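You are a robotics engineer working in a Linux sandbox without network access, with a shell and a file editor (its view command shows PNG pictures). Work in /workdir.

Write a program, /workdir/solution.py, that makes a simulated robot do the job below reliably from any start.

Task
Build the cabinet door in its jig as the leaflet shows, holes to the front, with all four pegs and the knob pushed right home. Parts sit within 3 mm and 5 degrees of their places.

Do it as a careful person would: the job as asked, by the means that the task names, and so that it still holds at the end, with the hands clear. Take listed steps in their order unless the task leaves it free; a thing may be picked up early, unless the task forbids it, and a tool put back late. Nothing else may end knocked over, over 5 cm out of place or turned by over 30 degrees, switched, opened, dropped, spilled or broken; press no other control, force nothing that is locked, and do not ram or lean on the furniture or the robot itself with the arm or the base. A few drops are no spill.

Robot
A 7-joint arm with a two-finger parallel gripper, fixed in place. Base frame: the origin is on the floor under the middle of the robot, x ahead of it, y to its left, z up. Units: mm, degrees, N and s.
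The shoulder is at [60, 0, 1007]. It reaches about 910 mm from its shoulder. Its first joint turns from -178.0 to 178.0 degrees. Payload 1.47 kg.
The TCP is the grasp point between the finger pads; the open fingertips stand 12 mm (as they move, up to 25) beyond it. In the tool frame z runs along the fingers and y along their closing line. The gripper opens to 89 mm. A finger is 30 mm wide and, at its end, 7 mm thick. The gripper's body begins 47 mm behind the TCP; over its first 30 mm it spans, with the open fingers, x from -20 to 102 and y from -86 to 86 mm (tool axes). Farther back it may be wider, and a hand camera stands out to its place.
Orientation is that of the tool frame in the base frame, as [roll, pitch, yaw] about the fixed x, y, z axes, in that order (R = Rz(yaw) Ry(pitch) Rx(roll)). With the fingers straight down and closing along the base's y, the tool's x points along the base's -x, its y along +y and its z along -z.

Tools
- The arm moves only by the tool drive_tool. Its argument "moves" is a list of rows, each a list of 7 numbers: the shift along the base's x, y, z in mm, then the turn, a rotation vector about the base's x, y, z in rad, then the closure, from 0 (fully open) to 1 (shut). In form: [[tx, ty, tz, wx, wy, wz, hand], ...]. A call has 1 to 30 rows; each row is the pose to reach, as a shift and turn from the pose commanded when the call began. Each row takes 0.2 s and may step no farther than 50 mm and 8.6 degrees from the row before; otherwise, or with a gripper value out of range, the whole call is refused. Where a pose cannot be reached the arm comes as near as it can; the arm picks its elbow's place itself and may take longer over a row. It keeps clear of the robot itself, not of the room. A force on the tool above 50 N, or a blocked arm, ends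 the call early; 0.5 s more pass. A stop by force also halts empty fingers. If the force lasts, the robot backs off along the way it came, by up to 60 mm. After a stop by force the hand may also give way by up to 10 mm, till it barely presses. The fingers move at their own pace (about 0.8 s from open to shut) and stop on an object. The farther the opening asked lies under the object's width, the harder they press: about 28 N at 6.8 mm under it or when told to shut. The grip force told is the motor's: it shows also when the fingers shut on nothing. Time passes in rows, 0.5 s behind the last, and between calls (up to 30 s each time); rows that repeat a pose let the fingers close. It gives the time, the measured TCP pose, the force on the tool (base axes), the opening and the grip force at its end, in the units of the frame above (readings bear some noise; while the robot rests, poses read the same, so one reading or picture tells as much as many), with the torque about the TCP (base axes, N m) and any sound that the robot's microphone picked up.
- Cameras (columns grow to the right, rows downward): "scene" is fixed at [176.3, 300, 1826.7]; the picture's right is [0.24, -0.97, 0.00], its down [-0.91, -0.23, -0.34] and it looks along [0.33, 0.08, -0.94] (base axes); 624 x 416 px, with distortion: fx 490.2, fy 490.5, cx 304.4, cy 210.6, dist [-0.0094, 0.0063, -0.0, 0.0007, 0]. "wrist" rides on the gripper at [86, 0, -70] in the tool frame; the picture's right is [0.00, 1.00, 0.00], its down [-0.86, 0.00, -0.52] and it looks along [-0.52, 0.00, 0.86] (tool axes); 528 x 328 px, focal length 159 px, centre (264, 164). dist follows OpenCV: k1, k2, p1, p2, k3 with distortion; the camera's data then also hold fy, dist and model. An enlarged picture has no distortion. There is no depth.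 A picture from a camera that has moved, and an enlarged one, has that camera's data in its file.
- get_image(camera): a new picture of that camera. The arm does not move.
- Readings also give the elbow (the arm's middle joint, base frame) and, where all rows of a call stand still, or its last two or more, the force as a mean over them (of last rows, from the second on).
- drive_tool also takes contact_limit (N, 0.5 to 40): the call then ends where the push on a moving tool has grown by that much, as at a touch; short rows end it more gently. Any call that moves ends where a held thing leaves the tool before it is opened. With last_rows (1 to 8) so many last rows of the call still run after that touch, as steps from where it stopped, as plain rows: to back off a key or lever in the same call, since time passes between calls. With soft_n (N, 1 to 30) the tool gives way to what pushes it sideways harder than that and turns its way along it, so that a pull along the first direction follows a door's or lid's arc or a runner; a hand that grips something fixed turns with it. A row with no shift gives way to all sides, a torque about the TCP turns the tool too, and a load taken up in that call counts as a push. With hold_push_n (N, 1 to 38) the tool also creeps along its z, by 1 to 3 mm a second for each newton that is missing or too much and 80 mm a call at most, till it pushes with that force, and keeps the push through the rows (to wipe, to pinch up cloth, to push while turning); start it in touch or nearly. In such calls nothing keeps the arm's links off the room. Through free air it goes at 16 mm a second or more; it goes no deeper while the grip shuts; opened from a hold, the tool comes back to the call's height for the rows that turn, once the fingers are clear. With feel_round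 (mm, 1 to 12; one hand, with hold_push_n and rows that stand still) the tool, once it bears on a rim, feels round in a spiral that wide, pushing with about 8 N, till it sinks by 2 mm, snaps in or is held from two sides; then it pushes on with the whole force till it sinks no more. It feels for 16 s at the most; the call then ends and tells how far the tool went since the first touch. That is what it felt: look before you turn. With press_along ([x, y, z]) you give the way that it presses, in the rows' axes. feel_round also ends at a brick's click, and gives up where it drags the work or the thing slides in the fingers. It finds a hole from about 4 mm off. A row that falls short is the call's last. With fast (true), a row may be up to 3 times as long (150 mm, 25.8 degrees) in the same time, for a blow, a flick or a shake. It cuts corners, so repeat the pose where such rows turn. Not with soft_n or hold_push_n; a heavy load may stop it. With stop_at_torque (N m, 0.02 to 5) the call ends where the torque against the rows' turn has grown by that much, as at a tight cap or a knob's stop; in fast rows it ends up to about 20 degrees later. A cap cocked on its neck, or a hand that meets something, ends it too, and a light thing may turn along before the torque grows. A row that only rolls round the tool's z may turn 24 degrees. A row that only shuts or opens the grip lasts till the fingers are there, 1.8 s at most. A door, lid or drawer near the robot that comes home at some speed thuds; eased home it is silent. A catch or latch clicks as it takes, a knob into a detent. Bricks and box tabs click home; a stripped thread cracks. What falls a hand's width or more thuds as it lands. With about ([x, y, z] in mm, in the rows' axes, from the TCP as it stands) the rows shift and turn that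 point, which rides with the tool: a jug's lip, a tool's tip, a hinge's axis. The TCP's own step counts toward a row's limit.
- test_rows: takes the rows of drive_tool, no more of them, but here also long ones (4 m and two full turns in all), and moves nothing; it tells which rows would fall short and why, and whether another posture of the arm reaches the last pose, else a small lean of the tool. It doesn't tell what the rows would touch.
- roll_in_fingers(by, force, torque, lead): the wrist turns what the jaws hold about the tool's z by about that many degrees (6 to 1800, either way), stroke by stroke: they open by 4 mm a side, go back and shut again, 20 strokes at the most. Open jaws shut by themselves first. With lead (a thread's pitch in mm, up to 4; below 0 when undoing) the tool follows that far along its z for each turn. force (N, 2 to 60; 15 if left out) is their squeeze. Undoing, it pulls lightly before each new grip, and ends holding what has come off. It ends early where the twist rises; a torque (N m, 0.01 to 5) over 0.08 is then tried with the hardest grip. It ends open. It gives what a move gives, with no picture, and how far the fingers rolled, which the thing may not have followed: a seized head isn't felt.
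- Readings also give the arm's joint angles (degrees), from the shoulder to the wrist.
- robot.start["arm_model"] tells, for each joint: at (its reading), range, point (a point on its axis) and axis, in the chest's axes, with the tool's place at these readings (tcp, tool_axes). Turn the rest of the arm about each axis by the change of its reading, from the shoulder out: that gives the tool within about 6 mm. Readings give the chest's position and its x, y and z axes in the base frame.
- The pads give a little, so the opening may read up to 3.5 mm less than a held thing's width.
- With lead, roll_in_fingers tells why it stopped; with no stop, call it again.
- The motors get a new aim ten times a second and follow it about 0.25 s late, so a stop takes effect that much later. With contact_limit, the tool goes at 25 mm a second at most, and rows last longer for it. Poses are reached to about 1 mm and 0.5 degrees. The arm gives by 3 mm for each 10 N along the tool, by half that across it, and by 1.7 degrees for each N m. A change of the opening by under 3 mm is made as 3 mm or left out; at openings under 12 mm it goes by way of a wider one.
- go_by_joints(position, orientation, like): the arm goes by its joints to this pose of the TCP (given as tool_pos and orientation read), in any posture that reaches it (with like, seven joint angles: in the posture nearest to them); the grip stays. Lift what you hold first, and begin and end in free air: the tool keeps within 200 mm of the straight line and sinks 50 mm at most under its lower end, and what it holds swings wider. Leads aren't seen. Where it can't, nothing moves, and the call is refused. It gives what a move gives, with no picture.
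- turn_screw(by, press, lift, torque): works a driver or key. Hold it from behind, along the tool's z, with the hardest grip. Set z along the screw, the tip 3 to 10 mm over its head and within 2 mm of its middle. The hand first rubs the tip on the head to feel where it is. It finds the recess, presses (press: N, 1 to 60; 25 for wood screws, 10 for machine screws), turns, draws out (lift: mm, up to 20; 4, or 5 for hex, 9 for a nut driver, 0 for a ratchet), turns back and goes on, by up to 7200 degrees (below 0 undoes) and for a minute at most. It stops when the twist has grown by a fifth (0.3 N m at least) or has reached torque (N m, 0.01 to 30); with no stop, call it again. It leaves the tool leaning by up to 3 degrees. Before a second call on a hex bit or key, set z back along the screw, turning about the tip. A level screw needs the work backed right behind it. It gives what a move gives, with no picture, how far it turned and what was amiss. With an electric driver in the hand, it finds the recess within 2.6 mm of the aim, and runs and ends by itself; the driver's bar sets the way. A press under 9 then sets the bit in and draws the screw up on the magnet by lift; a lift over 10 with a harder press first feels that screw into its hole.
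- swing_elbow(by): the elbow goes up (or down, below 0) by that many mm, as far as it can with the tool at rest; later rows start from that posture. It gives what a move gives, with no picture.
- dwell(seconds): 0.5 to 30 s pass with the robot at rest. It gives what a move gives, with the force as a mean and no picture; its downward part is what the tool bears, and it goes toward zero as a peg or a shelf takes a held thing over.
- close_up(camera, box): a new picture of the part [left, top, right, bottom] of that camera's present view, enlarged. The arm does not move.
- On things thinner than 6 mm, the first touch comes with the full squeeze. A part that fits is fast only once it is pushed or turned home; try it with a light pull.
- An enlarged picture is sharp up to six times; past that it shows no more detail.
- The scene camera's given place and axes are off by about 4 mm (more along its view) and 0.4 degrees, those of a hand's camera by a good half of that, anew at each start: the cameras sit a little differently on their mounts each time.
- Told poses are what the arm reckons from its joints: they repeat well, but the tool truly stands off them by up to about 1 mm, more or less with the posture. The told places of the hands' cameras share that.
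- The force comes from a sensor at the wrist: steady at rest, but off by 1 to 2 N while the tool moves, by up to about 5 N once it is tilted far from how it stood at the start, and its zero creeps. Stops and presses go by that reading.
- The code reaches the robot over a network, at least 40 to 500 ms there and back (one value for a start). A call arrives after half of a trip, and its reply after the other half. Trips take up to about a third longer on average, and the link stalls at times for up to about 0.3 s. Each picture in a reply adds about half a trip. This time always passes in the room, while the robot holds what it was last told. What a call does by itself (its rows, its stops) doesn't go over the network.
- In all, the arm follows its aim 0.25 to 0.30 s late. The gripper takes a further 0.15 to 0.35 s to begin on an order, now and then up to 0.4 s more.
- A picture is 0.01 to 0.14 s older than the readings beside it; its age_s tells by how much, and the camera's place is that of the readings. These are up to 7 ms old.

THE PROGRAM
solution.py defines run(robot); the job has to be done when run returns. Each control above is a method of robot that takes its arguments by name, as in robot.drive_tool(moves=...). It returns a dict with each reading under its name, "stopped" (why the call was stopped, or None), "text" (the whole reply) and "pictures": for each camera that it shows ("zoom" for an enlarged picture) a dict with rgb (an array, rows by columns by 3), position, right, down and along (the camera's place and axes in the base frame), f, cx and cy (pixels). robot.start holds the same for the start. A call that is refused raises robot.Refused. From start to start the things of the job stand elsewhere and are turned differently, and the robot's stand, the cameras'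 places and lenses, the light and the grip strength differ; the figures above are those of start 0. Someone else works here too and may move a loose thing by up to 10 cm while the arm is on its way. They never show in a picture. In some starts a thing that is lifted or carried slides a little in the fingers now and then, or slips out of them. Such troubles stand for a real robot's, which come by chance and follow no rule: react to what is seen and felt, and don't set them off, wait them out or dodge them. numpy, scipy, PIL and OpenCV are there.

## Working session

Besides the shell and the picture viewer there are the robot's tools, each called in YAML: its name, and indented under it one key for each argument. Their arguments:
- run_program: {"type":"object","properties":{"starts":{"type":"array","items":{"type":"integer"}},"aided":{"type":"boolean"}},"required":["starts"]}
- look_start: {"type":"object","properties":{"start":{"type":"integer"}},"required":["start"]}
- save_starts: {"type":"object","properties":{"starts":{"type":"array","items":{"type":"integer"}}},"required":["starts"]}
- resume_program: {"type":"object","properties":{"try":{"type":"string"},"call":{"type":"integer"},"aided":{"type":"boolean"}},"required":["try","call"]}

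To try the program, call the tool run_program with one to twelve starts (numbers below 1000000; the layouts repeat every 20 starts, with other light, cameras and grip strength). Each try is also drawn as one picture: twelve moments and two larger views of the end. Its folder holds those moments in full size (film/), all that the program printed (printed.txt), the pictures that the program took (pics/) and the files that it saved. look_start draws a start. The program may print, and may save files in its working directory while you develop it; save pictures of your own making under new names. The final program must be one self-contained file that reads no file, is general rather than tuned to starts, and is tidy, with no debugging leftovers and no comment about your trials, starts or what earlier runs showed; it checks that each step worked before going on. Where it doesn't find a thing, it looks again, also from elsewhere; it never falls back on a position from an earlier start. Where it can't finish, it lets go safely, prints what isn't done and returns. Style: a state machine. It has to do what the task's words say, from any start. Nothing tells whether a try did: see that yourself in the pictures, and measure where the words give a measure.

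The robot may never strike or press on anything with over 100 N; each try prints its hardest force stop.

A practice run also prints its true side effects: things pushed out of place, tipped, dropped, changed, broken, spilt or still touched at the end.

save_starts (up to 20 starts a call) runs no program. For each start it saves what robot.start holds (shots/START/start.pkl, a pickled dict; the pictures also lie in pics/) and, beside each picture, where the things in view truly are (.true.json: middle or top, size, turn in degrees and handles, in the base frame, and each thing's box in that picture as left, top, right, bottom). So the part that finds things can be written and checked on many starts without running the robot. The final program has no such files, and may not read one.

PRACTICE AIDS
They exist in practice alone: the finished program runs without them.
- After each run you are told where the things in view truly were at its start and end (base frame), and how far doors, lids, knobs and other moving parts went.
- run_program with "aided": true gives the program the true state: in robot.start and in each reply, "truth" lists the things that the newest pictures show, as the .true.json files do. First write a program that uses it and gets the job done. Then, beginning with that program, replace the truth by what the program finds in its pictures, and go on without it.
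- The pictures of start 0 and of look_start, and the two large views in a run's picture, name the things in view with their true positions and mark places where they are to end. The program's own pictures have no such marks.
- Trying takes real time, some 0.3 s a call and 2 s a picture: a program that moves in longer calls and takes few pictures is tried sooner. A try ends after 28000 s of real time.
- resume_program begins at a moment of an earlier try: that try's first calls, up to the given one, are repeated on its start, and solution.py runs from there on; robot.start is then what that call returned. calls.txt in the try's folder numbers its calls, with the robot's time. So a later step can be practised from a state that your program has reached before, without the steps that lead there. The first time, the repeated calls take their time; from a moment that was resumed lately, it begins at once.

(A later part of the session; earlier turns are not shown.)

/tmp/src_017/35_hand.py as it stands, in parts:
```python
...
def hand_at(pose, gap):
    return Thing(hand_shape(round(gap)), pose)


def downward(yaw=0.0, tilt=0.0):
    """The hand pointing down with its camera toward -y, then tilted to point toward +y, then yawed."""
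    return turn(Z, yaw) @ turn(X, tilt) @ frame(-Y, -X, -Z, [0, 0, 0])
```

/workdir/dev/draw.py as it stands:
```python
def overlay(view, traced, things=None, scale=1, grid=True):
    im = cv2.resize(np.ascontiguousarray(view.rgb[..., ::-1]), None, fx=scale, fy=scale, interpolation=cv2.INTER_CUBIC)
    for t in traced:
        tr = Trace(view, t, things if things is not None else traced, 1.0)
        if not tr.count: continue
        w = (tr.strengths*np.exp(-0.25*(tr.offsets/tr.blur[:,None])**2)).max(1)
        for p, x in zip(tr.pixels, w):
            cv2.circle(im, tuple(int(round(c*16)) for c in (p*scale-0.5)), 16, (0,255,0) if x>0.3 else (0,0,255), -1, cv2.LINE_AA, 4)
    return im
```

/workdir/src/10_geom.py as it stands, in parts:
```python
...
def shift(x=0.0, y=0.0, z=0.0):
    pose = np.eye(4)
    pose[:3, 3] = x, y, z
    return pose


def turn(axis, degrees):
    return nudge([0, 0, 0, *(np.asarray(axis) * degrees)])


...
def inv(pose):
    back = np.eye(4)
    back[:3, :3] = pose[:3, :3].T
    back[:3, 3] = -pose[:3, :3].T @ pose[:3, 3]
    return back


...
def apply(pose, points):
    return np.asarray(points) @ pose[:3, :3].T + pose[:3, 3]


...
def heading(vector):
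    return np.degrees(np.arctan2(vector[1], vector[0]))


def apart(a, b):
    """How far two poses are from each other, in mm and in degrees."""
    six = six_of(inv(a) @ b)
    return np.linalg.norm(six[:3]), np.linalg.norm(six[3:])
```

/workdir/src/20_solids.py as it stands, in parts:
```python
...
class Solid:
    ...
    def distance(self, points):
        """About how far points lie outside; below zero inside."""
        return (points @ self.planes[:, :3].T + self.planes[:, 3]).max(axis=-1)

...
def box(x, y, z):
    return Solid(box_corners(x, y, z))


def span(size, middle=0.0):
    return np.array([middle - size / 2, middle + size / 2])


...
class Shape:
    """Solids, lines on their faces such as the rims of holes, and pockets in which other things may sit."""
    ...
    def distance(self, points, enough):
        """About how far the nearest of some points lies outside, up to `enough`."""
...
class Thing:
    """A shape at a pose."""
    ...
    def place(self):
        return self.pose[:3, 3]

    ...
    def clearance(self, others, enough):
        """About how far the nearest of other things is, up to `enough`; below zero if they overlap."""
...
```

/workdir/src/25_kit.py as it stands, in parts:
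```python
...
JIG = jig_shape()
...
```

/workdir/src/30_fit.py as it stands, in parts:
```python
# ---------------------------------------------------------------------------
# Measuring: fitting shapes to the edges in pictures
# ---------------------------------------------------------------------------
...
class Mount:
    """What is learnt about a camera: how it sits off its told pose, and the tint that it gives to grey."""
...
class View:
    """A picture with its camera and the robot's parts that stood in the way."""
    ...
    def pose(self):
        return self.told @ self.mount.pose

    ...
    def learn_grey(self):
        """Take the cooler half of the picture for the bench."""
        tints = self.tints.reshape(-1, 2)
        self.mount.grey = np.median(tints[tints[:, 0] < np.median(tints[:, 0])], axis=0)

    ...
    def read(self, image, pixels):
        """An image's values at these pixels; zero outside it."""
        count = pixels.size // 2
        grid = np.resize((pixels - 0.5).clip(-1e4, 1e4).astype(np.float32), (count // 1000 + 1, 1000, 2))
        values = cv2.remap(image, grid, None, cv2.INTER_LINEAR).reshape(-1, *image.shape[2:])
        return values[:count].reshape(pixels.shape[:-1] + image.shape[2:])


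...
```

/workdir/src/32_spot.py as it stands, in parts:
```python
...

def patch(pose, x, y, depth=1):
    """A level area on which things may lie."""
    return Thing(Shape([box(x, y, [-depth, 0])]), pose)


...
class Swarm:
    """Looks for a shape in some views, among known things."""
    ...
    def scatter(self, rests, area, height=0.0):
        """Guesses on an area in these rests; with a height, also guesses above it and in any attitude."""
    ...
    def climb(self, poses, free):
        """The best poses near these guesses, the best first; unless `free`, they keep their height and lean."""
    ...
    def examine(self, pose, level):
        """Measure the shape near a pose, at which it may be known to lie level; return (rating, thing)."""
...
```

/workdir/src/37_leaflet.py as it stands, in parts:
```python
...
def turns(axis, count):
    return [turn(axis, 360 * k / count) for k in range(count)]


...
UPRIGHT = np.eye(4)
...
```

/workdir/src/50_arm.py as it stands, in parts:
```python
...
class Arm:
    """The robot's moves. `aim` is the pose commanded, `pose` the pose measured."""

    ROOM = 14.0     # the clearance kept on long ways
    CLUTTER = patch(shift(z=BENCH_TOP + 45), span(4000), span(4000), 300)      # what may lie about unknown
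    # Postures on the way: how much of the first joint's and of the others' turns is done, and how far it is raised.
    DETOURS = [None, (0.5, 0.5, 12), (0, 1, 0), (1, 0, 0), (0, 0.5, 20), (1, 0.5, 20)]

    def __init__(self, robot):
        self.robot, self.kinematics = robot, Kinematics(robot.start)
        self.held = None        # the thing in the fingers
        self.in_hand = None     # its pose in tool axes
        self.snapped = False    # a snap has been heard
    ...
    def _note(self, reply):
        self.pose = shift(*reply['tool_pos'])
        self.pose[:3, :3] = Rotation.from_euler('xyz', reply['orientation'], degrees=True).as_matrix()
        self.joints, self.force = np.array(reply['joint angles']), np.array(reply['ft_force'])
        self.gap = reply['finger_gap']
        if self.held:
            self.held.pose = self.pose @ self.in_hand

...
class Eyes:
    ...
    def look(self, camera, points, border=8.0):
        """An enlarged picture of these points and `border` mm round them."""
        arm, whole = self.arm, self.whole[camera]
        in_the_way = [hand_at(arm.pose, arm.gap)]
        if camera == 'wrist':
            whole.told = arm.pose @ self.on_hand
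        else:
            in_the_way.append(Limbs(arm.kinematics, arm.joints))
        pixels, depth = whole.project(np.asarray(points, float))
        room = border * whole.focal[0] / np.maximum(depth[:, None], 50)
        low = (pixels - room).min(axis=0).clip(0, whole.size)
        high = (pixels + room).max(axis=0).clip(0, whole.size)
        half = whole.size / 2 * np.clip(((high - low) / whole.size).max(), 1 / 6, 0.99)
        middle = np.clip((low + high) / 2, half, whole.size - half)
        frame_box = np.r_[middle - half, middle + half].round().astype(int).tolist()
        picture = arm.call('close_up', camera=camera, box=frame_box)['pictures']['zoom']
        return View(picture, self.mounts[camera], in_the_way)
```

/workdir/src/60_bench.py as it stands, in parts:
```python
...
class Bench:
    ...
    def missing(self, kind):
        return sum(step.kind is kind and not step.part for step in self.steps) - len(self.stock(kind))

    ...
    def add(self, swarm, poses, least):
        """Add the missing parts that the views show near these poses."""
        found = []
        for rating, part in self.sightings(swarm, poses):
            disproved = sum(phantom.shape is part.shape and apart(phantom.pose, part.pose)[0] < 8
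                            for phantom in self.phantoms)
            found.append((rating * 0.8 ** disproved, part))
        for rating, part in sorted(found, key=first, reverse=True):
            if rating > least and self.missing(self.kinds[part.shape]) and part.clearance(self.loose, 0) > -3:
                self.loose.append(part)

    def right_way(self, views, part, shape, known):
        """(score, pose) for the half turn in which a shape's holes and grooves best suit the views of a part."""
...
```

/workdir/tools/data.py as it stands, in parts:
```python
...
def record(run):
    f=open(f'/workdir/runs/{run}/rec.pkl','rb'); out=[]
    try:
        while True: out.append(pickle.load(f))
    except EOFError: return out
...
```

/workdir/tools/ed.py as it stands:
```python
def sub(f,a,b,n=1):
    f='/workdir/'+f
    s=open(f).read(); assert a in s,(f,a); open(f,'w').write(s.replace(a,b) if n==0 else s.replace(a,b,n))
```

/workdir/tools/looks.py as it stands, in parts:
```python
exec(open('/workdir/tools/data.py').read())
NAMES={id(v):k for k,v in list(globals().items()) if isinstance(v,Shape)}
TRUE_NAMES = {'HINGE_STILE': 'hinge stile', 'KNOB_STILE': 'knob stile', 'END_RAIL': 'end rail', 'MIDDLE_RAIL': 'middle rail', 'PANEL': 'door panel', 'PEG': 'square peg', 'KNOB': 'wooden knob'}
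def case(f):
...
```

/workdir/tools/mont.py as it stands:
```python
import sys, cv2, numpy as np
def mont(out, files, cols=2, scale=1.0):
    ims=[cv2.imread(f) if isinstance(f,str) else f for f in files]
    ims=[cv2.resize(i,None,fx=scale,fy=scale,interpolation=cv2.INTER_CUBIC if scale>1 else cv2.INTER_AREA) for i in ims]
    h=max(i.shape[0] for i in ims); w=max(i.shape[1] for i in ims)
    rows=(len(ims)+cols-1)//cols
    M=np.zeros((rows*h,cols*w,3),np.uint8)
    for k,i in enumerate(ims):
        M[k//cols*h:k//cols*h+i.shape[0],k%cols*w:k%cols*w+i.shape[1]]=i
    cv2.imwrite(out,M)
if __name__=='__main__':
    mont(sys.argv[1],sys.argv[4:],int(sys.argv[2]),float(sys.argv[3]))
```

View /workdir/v/a.png

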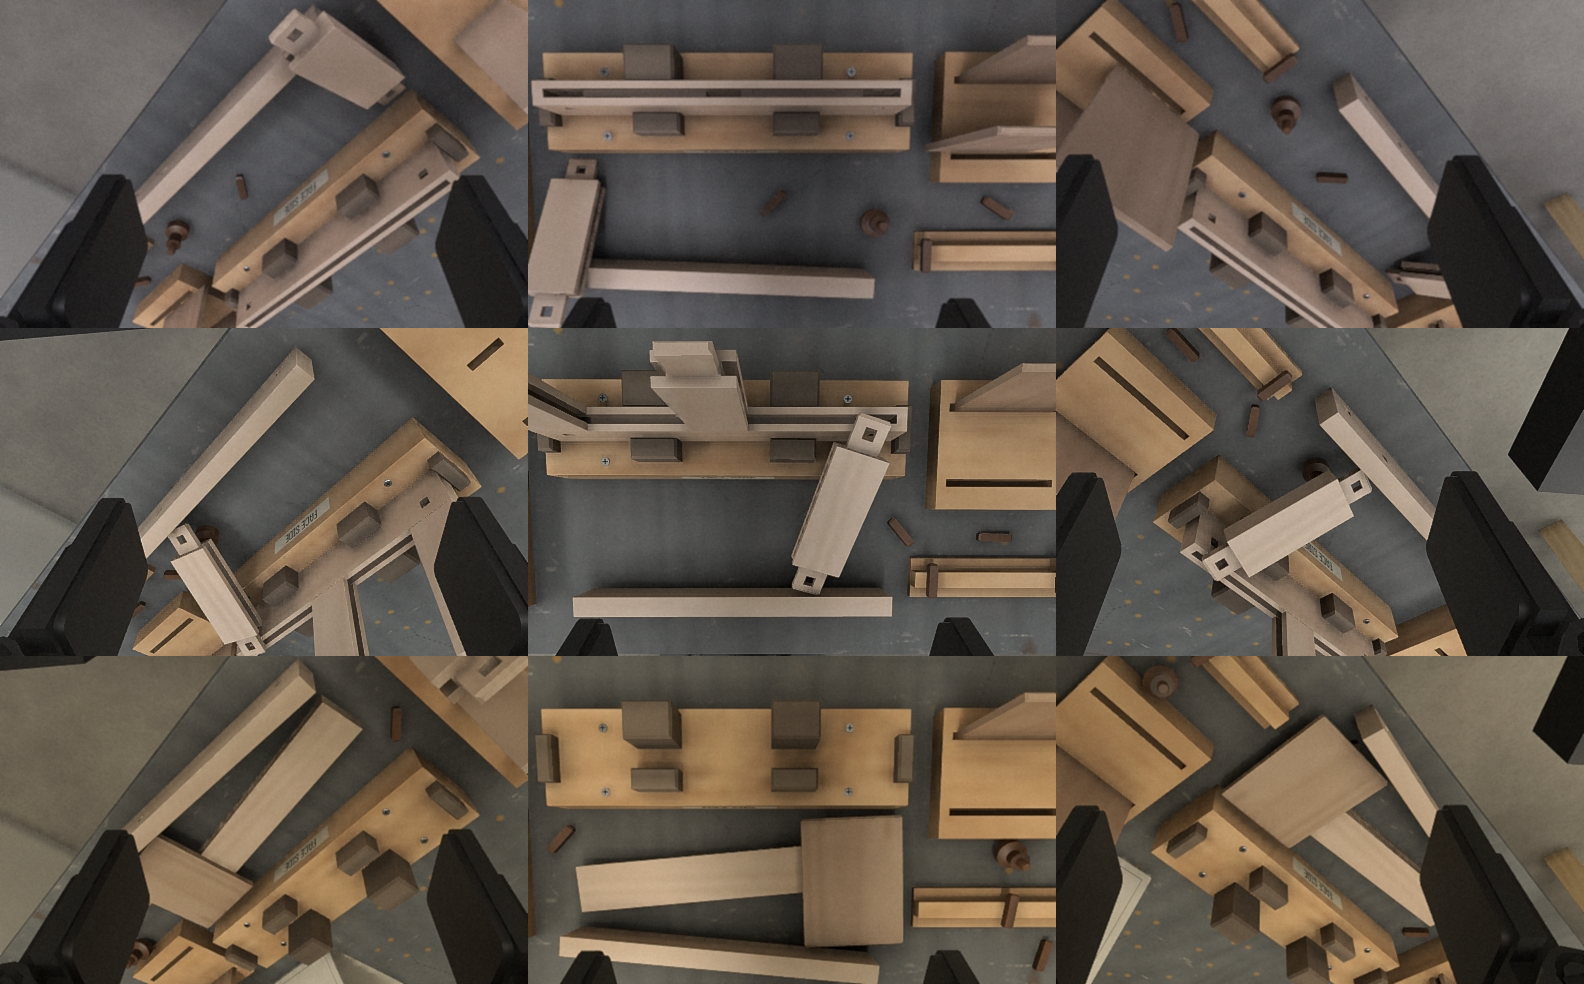

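```bash
cd /workdir && cat > /tmp/e.py <<'E'
exec(open('/workdir/tools/ed.py').read())
sub('src/60_bench.py','''        for rating, part in sorted(found, key=first, reverse=True):
            if rating > least and self.missing(self.kinds[part.shape]) and part.clearance(self.loose, 0) > -3:
                self.loose.append(part)
''','''        for rating, part in sorted(found, key=first, reverse=True):
            counted = any(other.shape.distance(apply(inv(other.pose), [part.place]), 1) < 1 for other in self.loose)
            if rating > least and self.missing(self.kinds[part.shape]) and not counted:
                self.loose += [part] * int(part.clearance(self.loose, 0) > -3)
''')
sub('src/60_bench.py','''            if rating > least and self.missing(self.kinds[part.shape]) and not counted:
                self.loose += [part] * int(part.clearance(self.loose, 0) > -3)
''','''            apart_enough = not counted and part.clearance(self.loose, 0) > -3
            if rating > least and self.missing(self.kinds[part.shape]) and apart_enough:
                self.loose.append(part)
''')
E
python3 /tmp/e.py; cat > /tmp/a.py <<'E'
exec(open('/workdir/tools/data.py').read())
for run in sys.argv[1:]:
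    r=record(run); arm=Arm(type('R',(),{'start':r[0]}))
    k=[i for i,c in enumerate(r[1:],1) if c[0]=='close_up'][0]
    arm._note(r[k-1][2]); v=View(r[k][2]['pictures']['zoom'],Mount(),[hand_at(arm.pose,arm.gap)])
    area=patch(arm.pose@inv(shift(0,-20,330)@downward(180,-20)),span(1100),span(700)); area.pose=shift(*area.place[:2],740)@turn(Z,heading(area.pose[:3,0]))
    v.learn_grey(); t=time.time()
    sw=Swarm([v],JIG,[area]); poses=sw.climb(sw.scatter([UPRIGHT],area),free=False)
    res=sorted((sw.examine(p@y,True) for p in poses[:4] for y in turns(Z,2)),key=first,reverse=True)
    m=[t for c in r[1:] for t in c[2].get('truth',[]) if t['name']=='middle rail'][0]; R=turn(Z,m['yaw']); J=shift(*(np.array(m['centre'])-apply(R,[-245,-60,89])))@R
    print(run,'%.0fs'%(time.time()-t),v.mount.grey,[('%.2f'%a,np.round(apart(b.pose,J)).tolist()) for a,b in res[:4]])
E
export OMP_NUM_THREADS=1; ls runs | tr '\n' ' '; python3 /tmp/a.py $(ls runs | grep -E '^01[678]_start')
```

```text
002_start0 003_start0 004_start0 004_start3 004_start4 005_start5 006_start1 006_start10 006_start12 006_start14 006_start17 006_start6 006_start7 006_start8 007_start0 008_start0 009_start0 010_start0 011_start0 012_start8 013_start0 013_start1 013_start12 013_start6 014_start0 014_start1 014_start12 014_start6 015_start6 016_start0 016_start1 016_start12 016_start6 017_start0 017_start12 017_start14 017_start2 017_start3 017_start4 018_start10 018_start11 018_start13 018_start15 018_start16 018_start5 018_start7 018_start9 016_start0 1s [11.6  -1.62] [('0.00', [5.0, 0.0]), ('0.00', [4.0, 180.0]), ('0.00', [8.0, 180.0]), ('0.00', [5.0, 0.0])]
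016_start1 1s [-1.72 -4.27] [('0.00', [3.0, 0.0]), ('0.00', [5.0, 179.0]), ('0.00', [3.0, 180.0]), ('0.00', [3.0, 0.0])]
016_start12 1s [ 8.43 -4.16] [('0.00', [4.0, 0.0]), ('0.00', [5.0, 179.0]), ('0.00', [1.0, 180.0]), ('0.00', [4.0, 0.0])]
016_start6 1s [ 0.29 -7.64] [('0.54', [1.0, 0.0]), ('0.53', [1.0, 0.0]), ('0.32', [5.0, 180.0]), ('0.32', [5.0, 180.0])]
017_start0 1s [11.6  -1.62] [('0.00', [5.0, 0.0]), ('0.00', [4.0, 180.0]), ('0.00', [8.0, 180.0]), ('0.00', [5.0, 0.0])]
017_start12 1s [ 8.43 -4.17] [('0.00', [4.0, 0.0]), ('0.00', [1.0, 180.0]), ('0.00', [1.0, 180.0]), ('0.00', [4.0, 0.0])]
017_start14 1s [-6.85 -0.19] [('0.00', [2.0, 0.0]), ('0.00', [6.0, 180.0]), ('0.00', [111.0, 179.0]), ('0.00', [119.0, 0.0])]
017_start2 1s [-4.18 -3.08] [('0.50', [2.0, 0.0]), ('0.49', [2.0, 0.0]), ('0.35', [7.0, 180.0]), ('0.35', [7.0, 180.0])]
017_start3 1s [-5.5  -5.14] [('0.00', [2.0, 0.0]), ('0.00', [2.0, 180.0]), ('0.00', [2.0, 180.0]), ('0.00', [2.0, 0.0])]
017_start4 1s [ 0.57 -0.59] [('0.00', [2.0, 0.0]), ('0.00', [4.0, 179.0]), ('0.00', [7.0, 7.0]), ('0.00', [10.0, 171.0])]
018_start10 1s [-3.68  3.1 ] [('0.15', [46.0, 0.0]), ('0.13', [47.0, 180.0]), ('0.00', [1.0, 0.0]), ('0.00', [2.0, 180.0])]
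018_start11 1s [ 0.71 -5.74] [('0.59', [2.0, 0.0]), ('0.59', [2.0, 0.0]), ('0.32', [4.0, 179.0]), ('0.32', [5.0, 180.0])]
018_start13 1s [15.87 -4.66] [('0.51', [2.0, 0.0]), ('0.30', [3.0, 180.0]), ('0.20', [120.0, 1.0]), ('0.17', [122.0, 179.0])]
018_start15 1s [7.35 2.42] [('0.52', [5.0, 0.0]), ('0.51', [5.0, 1.0]), ('0.28', [5.0, 180.0]), ('0.28', [5.0, 180.0])]
018_start16 1s [-3.13 -7.91] [('0.00', [5.0, 0.0]), ('0.00', [8.0, 180.0]), ('0.00', [116.0, 1.0]), ('0.00', [115.0, 178.0])]
018_start5 1s [ 0.92 -2.3 ] [('0.00', [2.0, 0.0]), ('0.00', [2.0, 180.0]), ('0.00', [2.0, 180.0]), ('0.00', [2.0, 0.0])]
018_start7 1s [ 0.34 -4.82] [('0.00', [1.0, 0.0]), ('0.00', [1.0, 180.0]), ('0.00', [121.0, 0.0]), ('0.00', [125.0, 180.0])]
018_start9 1s [ 1.19 -7.29] [('0.00', [2.0, 0.0]), ('0.00', [3.0, 180.0]), ('0.00', [6.0, 180.0]), ('0.00', [2.0, 0.0])]
```

```bash
cd /workdir && cat > /tmp/e.py <<'E'
exec(open('/workdir/tools/ed.py').read())
sub('src/32_spot.py','''def patch(pose, x, y, depth=1):
    """A level area on which things may lie."""
    return Thing(Shape([box(x, y, [-depth, 0])]), pose)''','''def patch(pose, x, y):
    """A level area on which things may lie."""
    return Thing(Shape([box(x, y, [-300, 0])]), pose)''')
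sub('src/50_arm.py','span(4000), span(4000), 300)      #','span(4000), span(4000))       #')
E
python3 /tmp/e.py; export OMP_NUM_THREADS=1; python3 /tmp/a.py $(ls runs | grep -E '^01[678]_start') | cut -c1-130
```

```text
016_start0 1s [11.6  -1.62] [('0.51', [5.0, 0.0]), ('0.51', [5.0, 0.0]), ('0.29', [8.0, 180.0]), ('0.23', [4.0, 180.0])]
016_start1 1s [-1.72 -4.27] [('0.57', [3.0, 0.0]), ('0.56', [3.0, 0.0]), ('0.34', [5.0, 179.0]), ('0.33', [3.0, 180.0])]
016_start12 1s [ 8.43 -4.16] [('0.51', [4.0, 0.0]), ('0.51', [4.0, 0.0]), ('0.35', [1.0, 180.0]), ('0.29', [5.0, 179.0])]
016_start6 1s [ 0.29 -7.64] [('0.54', [1.0, 0.0]), ('0.53', [1.0, 0.0]), ('0.32', [5.0, 180.0]), ('0.32', [5.0, 180.0])]
017_start0 1s [11.6  -1.62] [('0.51', [5.0, 0.0]), ('0.51', [5.0, 0.0]), ('0.29', [8.0, 180.0]), ('0.24', [4.0, 180.0])]
017_start12 1s [ 8.43 -4.17] [('0.51', [4.0, 0.0]), ('0.50', [4.0, 0.0]), ('0.36', [1.0, 180.0]), ('0.35', [1.0, 180.0])]
017_start14 1s [-6.85 -0.19] [('0.51', [2.0, 0.0]), ('0.35', [6.0, 180.0]), ('0.23', [119.0, 0.0]), ('0.22', [121.0, 1.0])]
017_start2 1s [-4.18 -3.08] [('0.50', [2.0, 0.0]), ('0.49', [2.0, 0.0]), ('0.35', [7.0, 180.0]), ('0.35', [7.0, 180.0])]
017_start3 1s [-5.5  -5.14] [('0.61', [2.0, 0.0]), ('0.61', [2.0, 0.0]), ('0.27', [2.0, 180.0]), ('0.27', [2.0, 180.0])]
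017_start4 1s [ 0.57 -0.59] [('0.46', [2.0, 0.0]), ('0.27', [4.0, 179.0]), ('0.21', [7.0, 7.0]), ('0.19', [114.0, 179.0])]
018_start10 1s [-3.68  3.1 ] [('0.54', [1.0, 0.0]), ('0.53', [1.0, 0.0]), ('0.33', [2.0, 180.0]), ('0.33', [2.0, 180.0])]
018_start11 1s [ 0.71 -5.74] [('0.59', [2.0, 0.0]), ('0.59', [2.0, 0.0]), ('0.32', [4.0, 179.0]), ('0.32', [5.0, 180.0])]
018_start13 1s [15.87 -4.66] [('0.51', [2.0, 0.0]), ('0.30', [3.0, 180.0]), ('0.20', [107.0, 0.0]), ('0.20', [120.0, 1.0])]
018_start15 1s [7.35 2.42] [('0.52', [5.0, 0.0]), ('0.51', [5.0, 1.0]), ('0.28', [5.0, 180.0]), ('0.28', [5.0, 180.0])]
018_start16 1s [-3.13 -7.91] [('0.48', [5.0, 0.0]), ('0.31', [8.0, 180.0]), ('0.20', [125.0, 0.0]), ('0.17', [46.0, 180.0])]
018_start5 1s [ 0.92 -2.3 ] [('0.57', [2.0, 0.0]), ('0.57', [2.0, 0.0]), ('0.33', [2.0, 180.0]), ('0.33', [2.0, 180.0])]
018_start7 1s [ 0.34 -4.82] [('0.48', [1.0, 0.0]), ('0.24', [1.0, 180.0]), ('0.21', [121.0, 2.0]), ('0.19', [37.0, 0.0])]
018_start9 1s [ 1.19 -7.29] [('0.53', [2.0, 0.0]), ('0.53', [2.0, 0.0]), ('0.28', [118.0, 0.0]), ('0.27', [6.0, 180.0])]
```

```bash
cd /workdir && ls runs/017_start12 | grep -v jpg; ls runs/017_start12/film | head -20; for f in runs/017_start12/*.txt runs/017_start12/*.json; do echo $f; wc $f; done; tail -5 runs/017_start12/calls.txt; grep -E "check|sight|press" runs/017_start12/log.txt | grep -A1 -E "check|press" | grep -v '^--' | cut -c1-170 | tail -24; du -sh runs; df -h . | tail -1
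```

```text
calls.txt
film
film.png
log.txt
pics
printed.txt
rec.pkl
solution.py
00_0s.png
01_26s.png
02_68s.png
03_93s.png
04_117s.png
05_148s.png
06_179s.png
07_228s.png
08_288s.png
09_356s.png
10_444s.png
11_543s.png
runs/017_start12/calls.txt
 331 1324 7202 runs/017_start12/calls.txt
runs/017_start12/log.txt
  599  8636 43631 runs/017_start12/log.txt
runs/017_start12/printed.txt
 1  5 33 runs/017_start12/printed.txt
runs/017_start12/*.json
327 539.6 s drive_tool
328 539.8 s close_up
329 540.2 s close_up
330 542.1 s drive_tool
331 542.4 s close_up
== check left rail cpu 23 
  M008 sight 0.74 END_RAIL at [-126.7    0.8  140.4] d [0.6 0.4 0.4] [-0.2 -0.1 -0. ] err [-0.3 -0.4 -0.5] host [ 0.6  0.8  0.   0.  -0.   0.1] proud 0.4
== check middle rail cpu 24 
  M012 sight 0.66 MIDDLE_RAIL at [  0.6  -0.7 140.5] d [ 0.4 -0.1  0.5] [-0.4 -0.1  0.1] err [-0.2 -0.6 -0.3] host [ 0.6  0.1 -0.1  0.5  0.   0.1] proud 0.6
== check right rail cpu 29 
  M016 sight 0.79 END_RAIL at [128.5  -1.5 139.9] d [-0.2 -0.1  0.4] [-0.2 -0.2 -0.1] err [ 0.4 -0.1 -0.9] host [ 1.2 -1.2 -0.7  0.2 -0.   0. ] proud 0.5
== check left panel cpu 32 
  M021 sight 0.65 PANEL at [-62.3   0.3 140.7] d [-0.2  0.4  0.8] [-0.3 -0.1 -0. ] err [ 0.6 -0.2  0.9] host [ 0.1  0.2  0.7 -0.1 -0.   0.1] proud 0.6
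== check right panel cpu 48 
  M027 sight 0.65 PANEL at [ 64.9  -1.2 139.9] d [-0.   0.4  0.4] [-0.3  0.   0.1] err [ 0.4 -0.4  0. ] host [ 1.7 -2.2  0.3 -0.2 -0.   0.2] proud 0.0
== check knob stile cpu 49 
  M031 sight 0.85 KNOB_STILE at [  0.1  -0.  217.7] d [-0.  -0.3  0.1] [ 0.2 -0.1  0.1] err [-0.7  0.1 -0.2] host [ 0.4 -0.2  0.  -0.1 -0.   0. ] proud 0.2
== check lower left peg cpu 51 
  M035 sight 0.79 PEG at [-126.9   -9.8   70.1] d [ 0.3  1.3 -0.2] [ 0.1  0.  -0. ] err [-0.4 -1.1 -0.8] host [ 0.4  0.4  0.8 -0.  -0.  -0.2] proud -0.9
== check lower right peg cpu 53 
  M040 sight 0.91 PEG at [128.5 -11.8  69.7] d [ 1.1 -0.   0. ] [ 0.  -0.   0.2] err [ 0.5 -0.5 -1.2] host [ 0.6 -0.3 -0.5 -0.2 -0.   0.1] proud 0.4
== check upper left peg cpu 54 
  M044 sight 0.80 PEG at [-126.2  -11.4  210.2] d [ 0.4  0.  -0.1] [ 0.1 -0.   0.1] err [-0.4 -2.  -0.7] host [ 0.9  0.3  0.1 -0.1 -0.  -0. ] proud 0.6
== check upper right peg cpu 55 
  M048 sight 0.73 PEG at [128.6 -13.4 209.5] d [ 1.  -1.3 -0.1] [0.1 0.  0.1] err [-0.1 -1.4 -1.4] host [ 0.8 -0.1 -0.6  0.3  0.   0.1] proud 0.8
== press upper right peg cpu 55 
  M049 sight 0.75 PEG at [129.3 -12.4 209.1] d [ 0.7  1.  -0.4] [ 0.1 -0.1  0.4] err [ 0.6 -0.4 -1.8] host [ 1.  -0.3 -0.5  0.2 -0.   0. ] proud 0.1
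== check knob cpu 60 
  M053 sight 0.69 KNOB at [ 71.1 -19.5 221.4] d [ 0.3 -0.8 -0.6] [ 0.  0. -0.] err [-0.2 -0.3 -0.5] host [ 1.5 -0.3 -0.   0.2 -0.1  0.1] proud 0.6
2.3G	runs
/dev/vda        252G  3.8G   78G   5% /wc: 'runs/017_start12/*.json': No such file or directory
```

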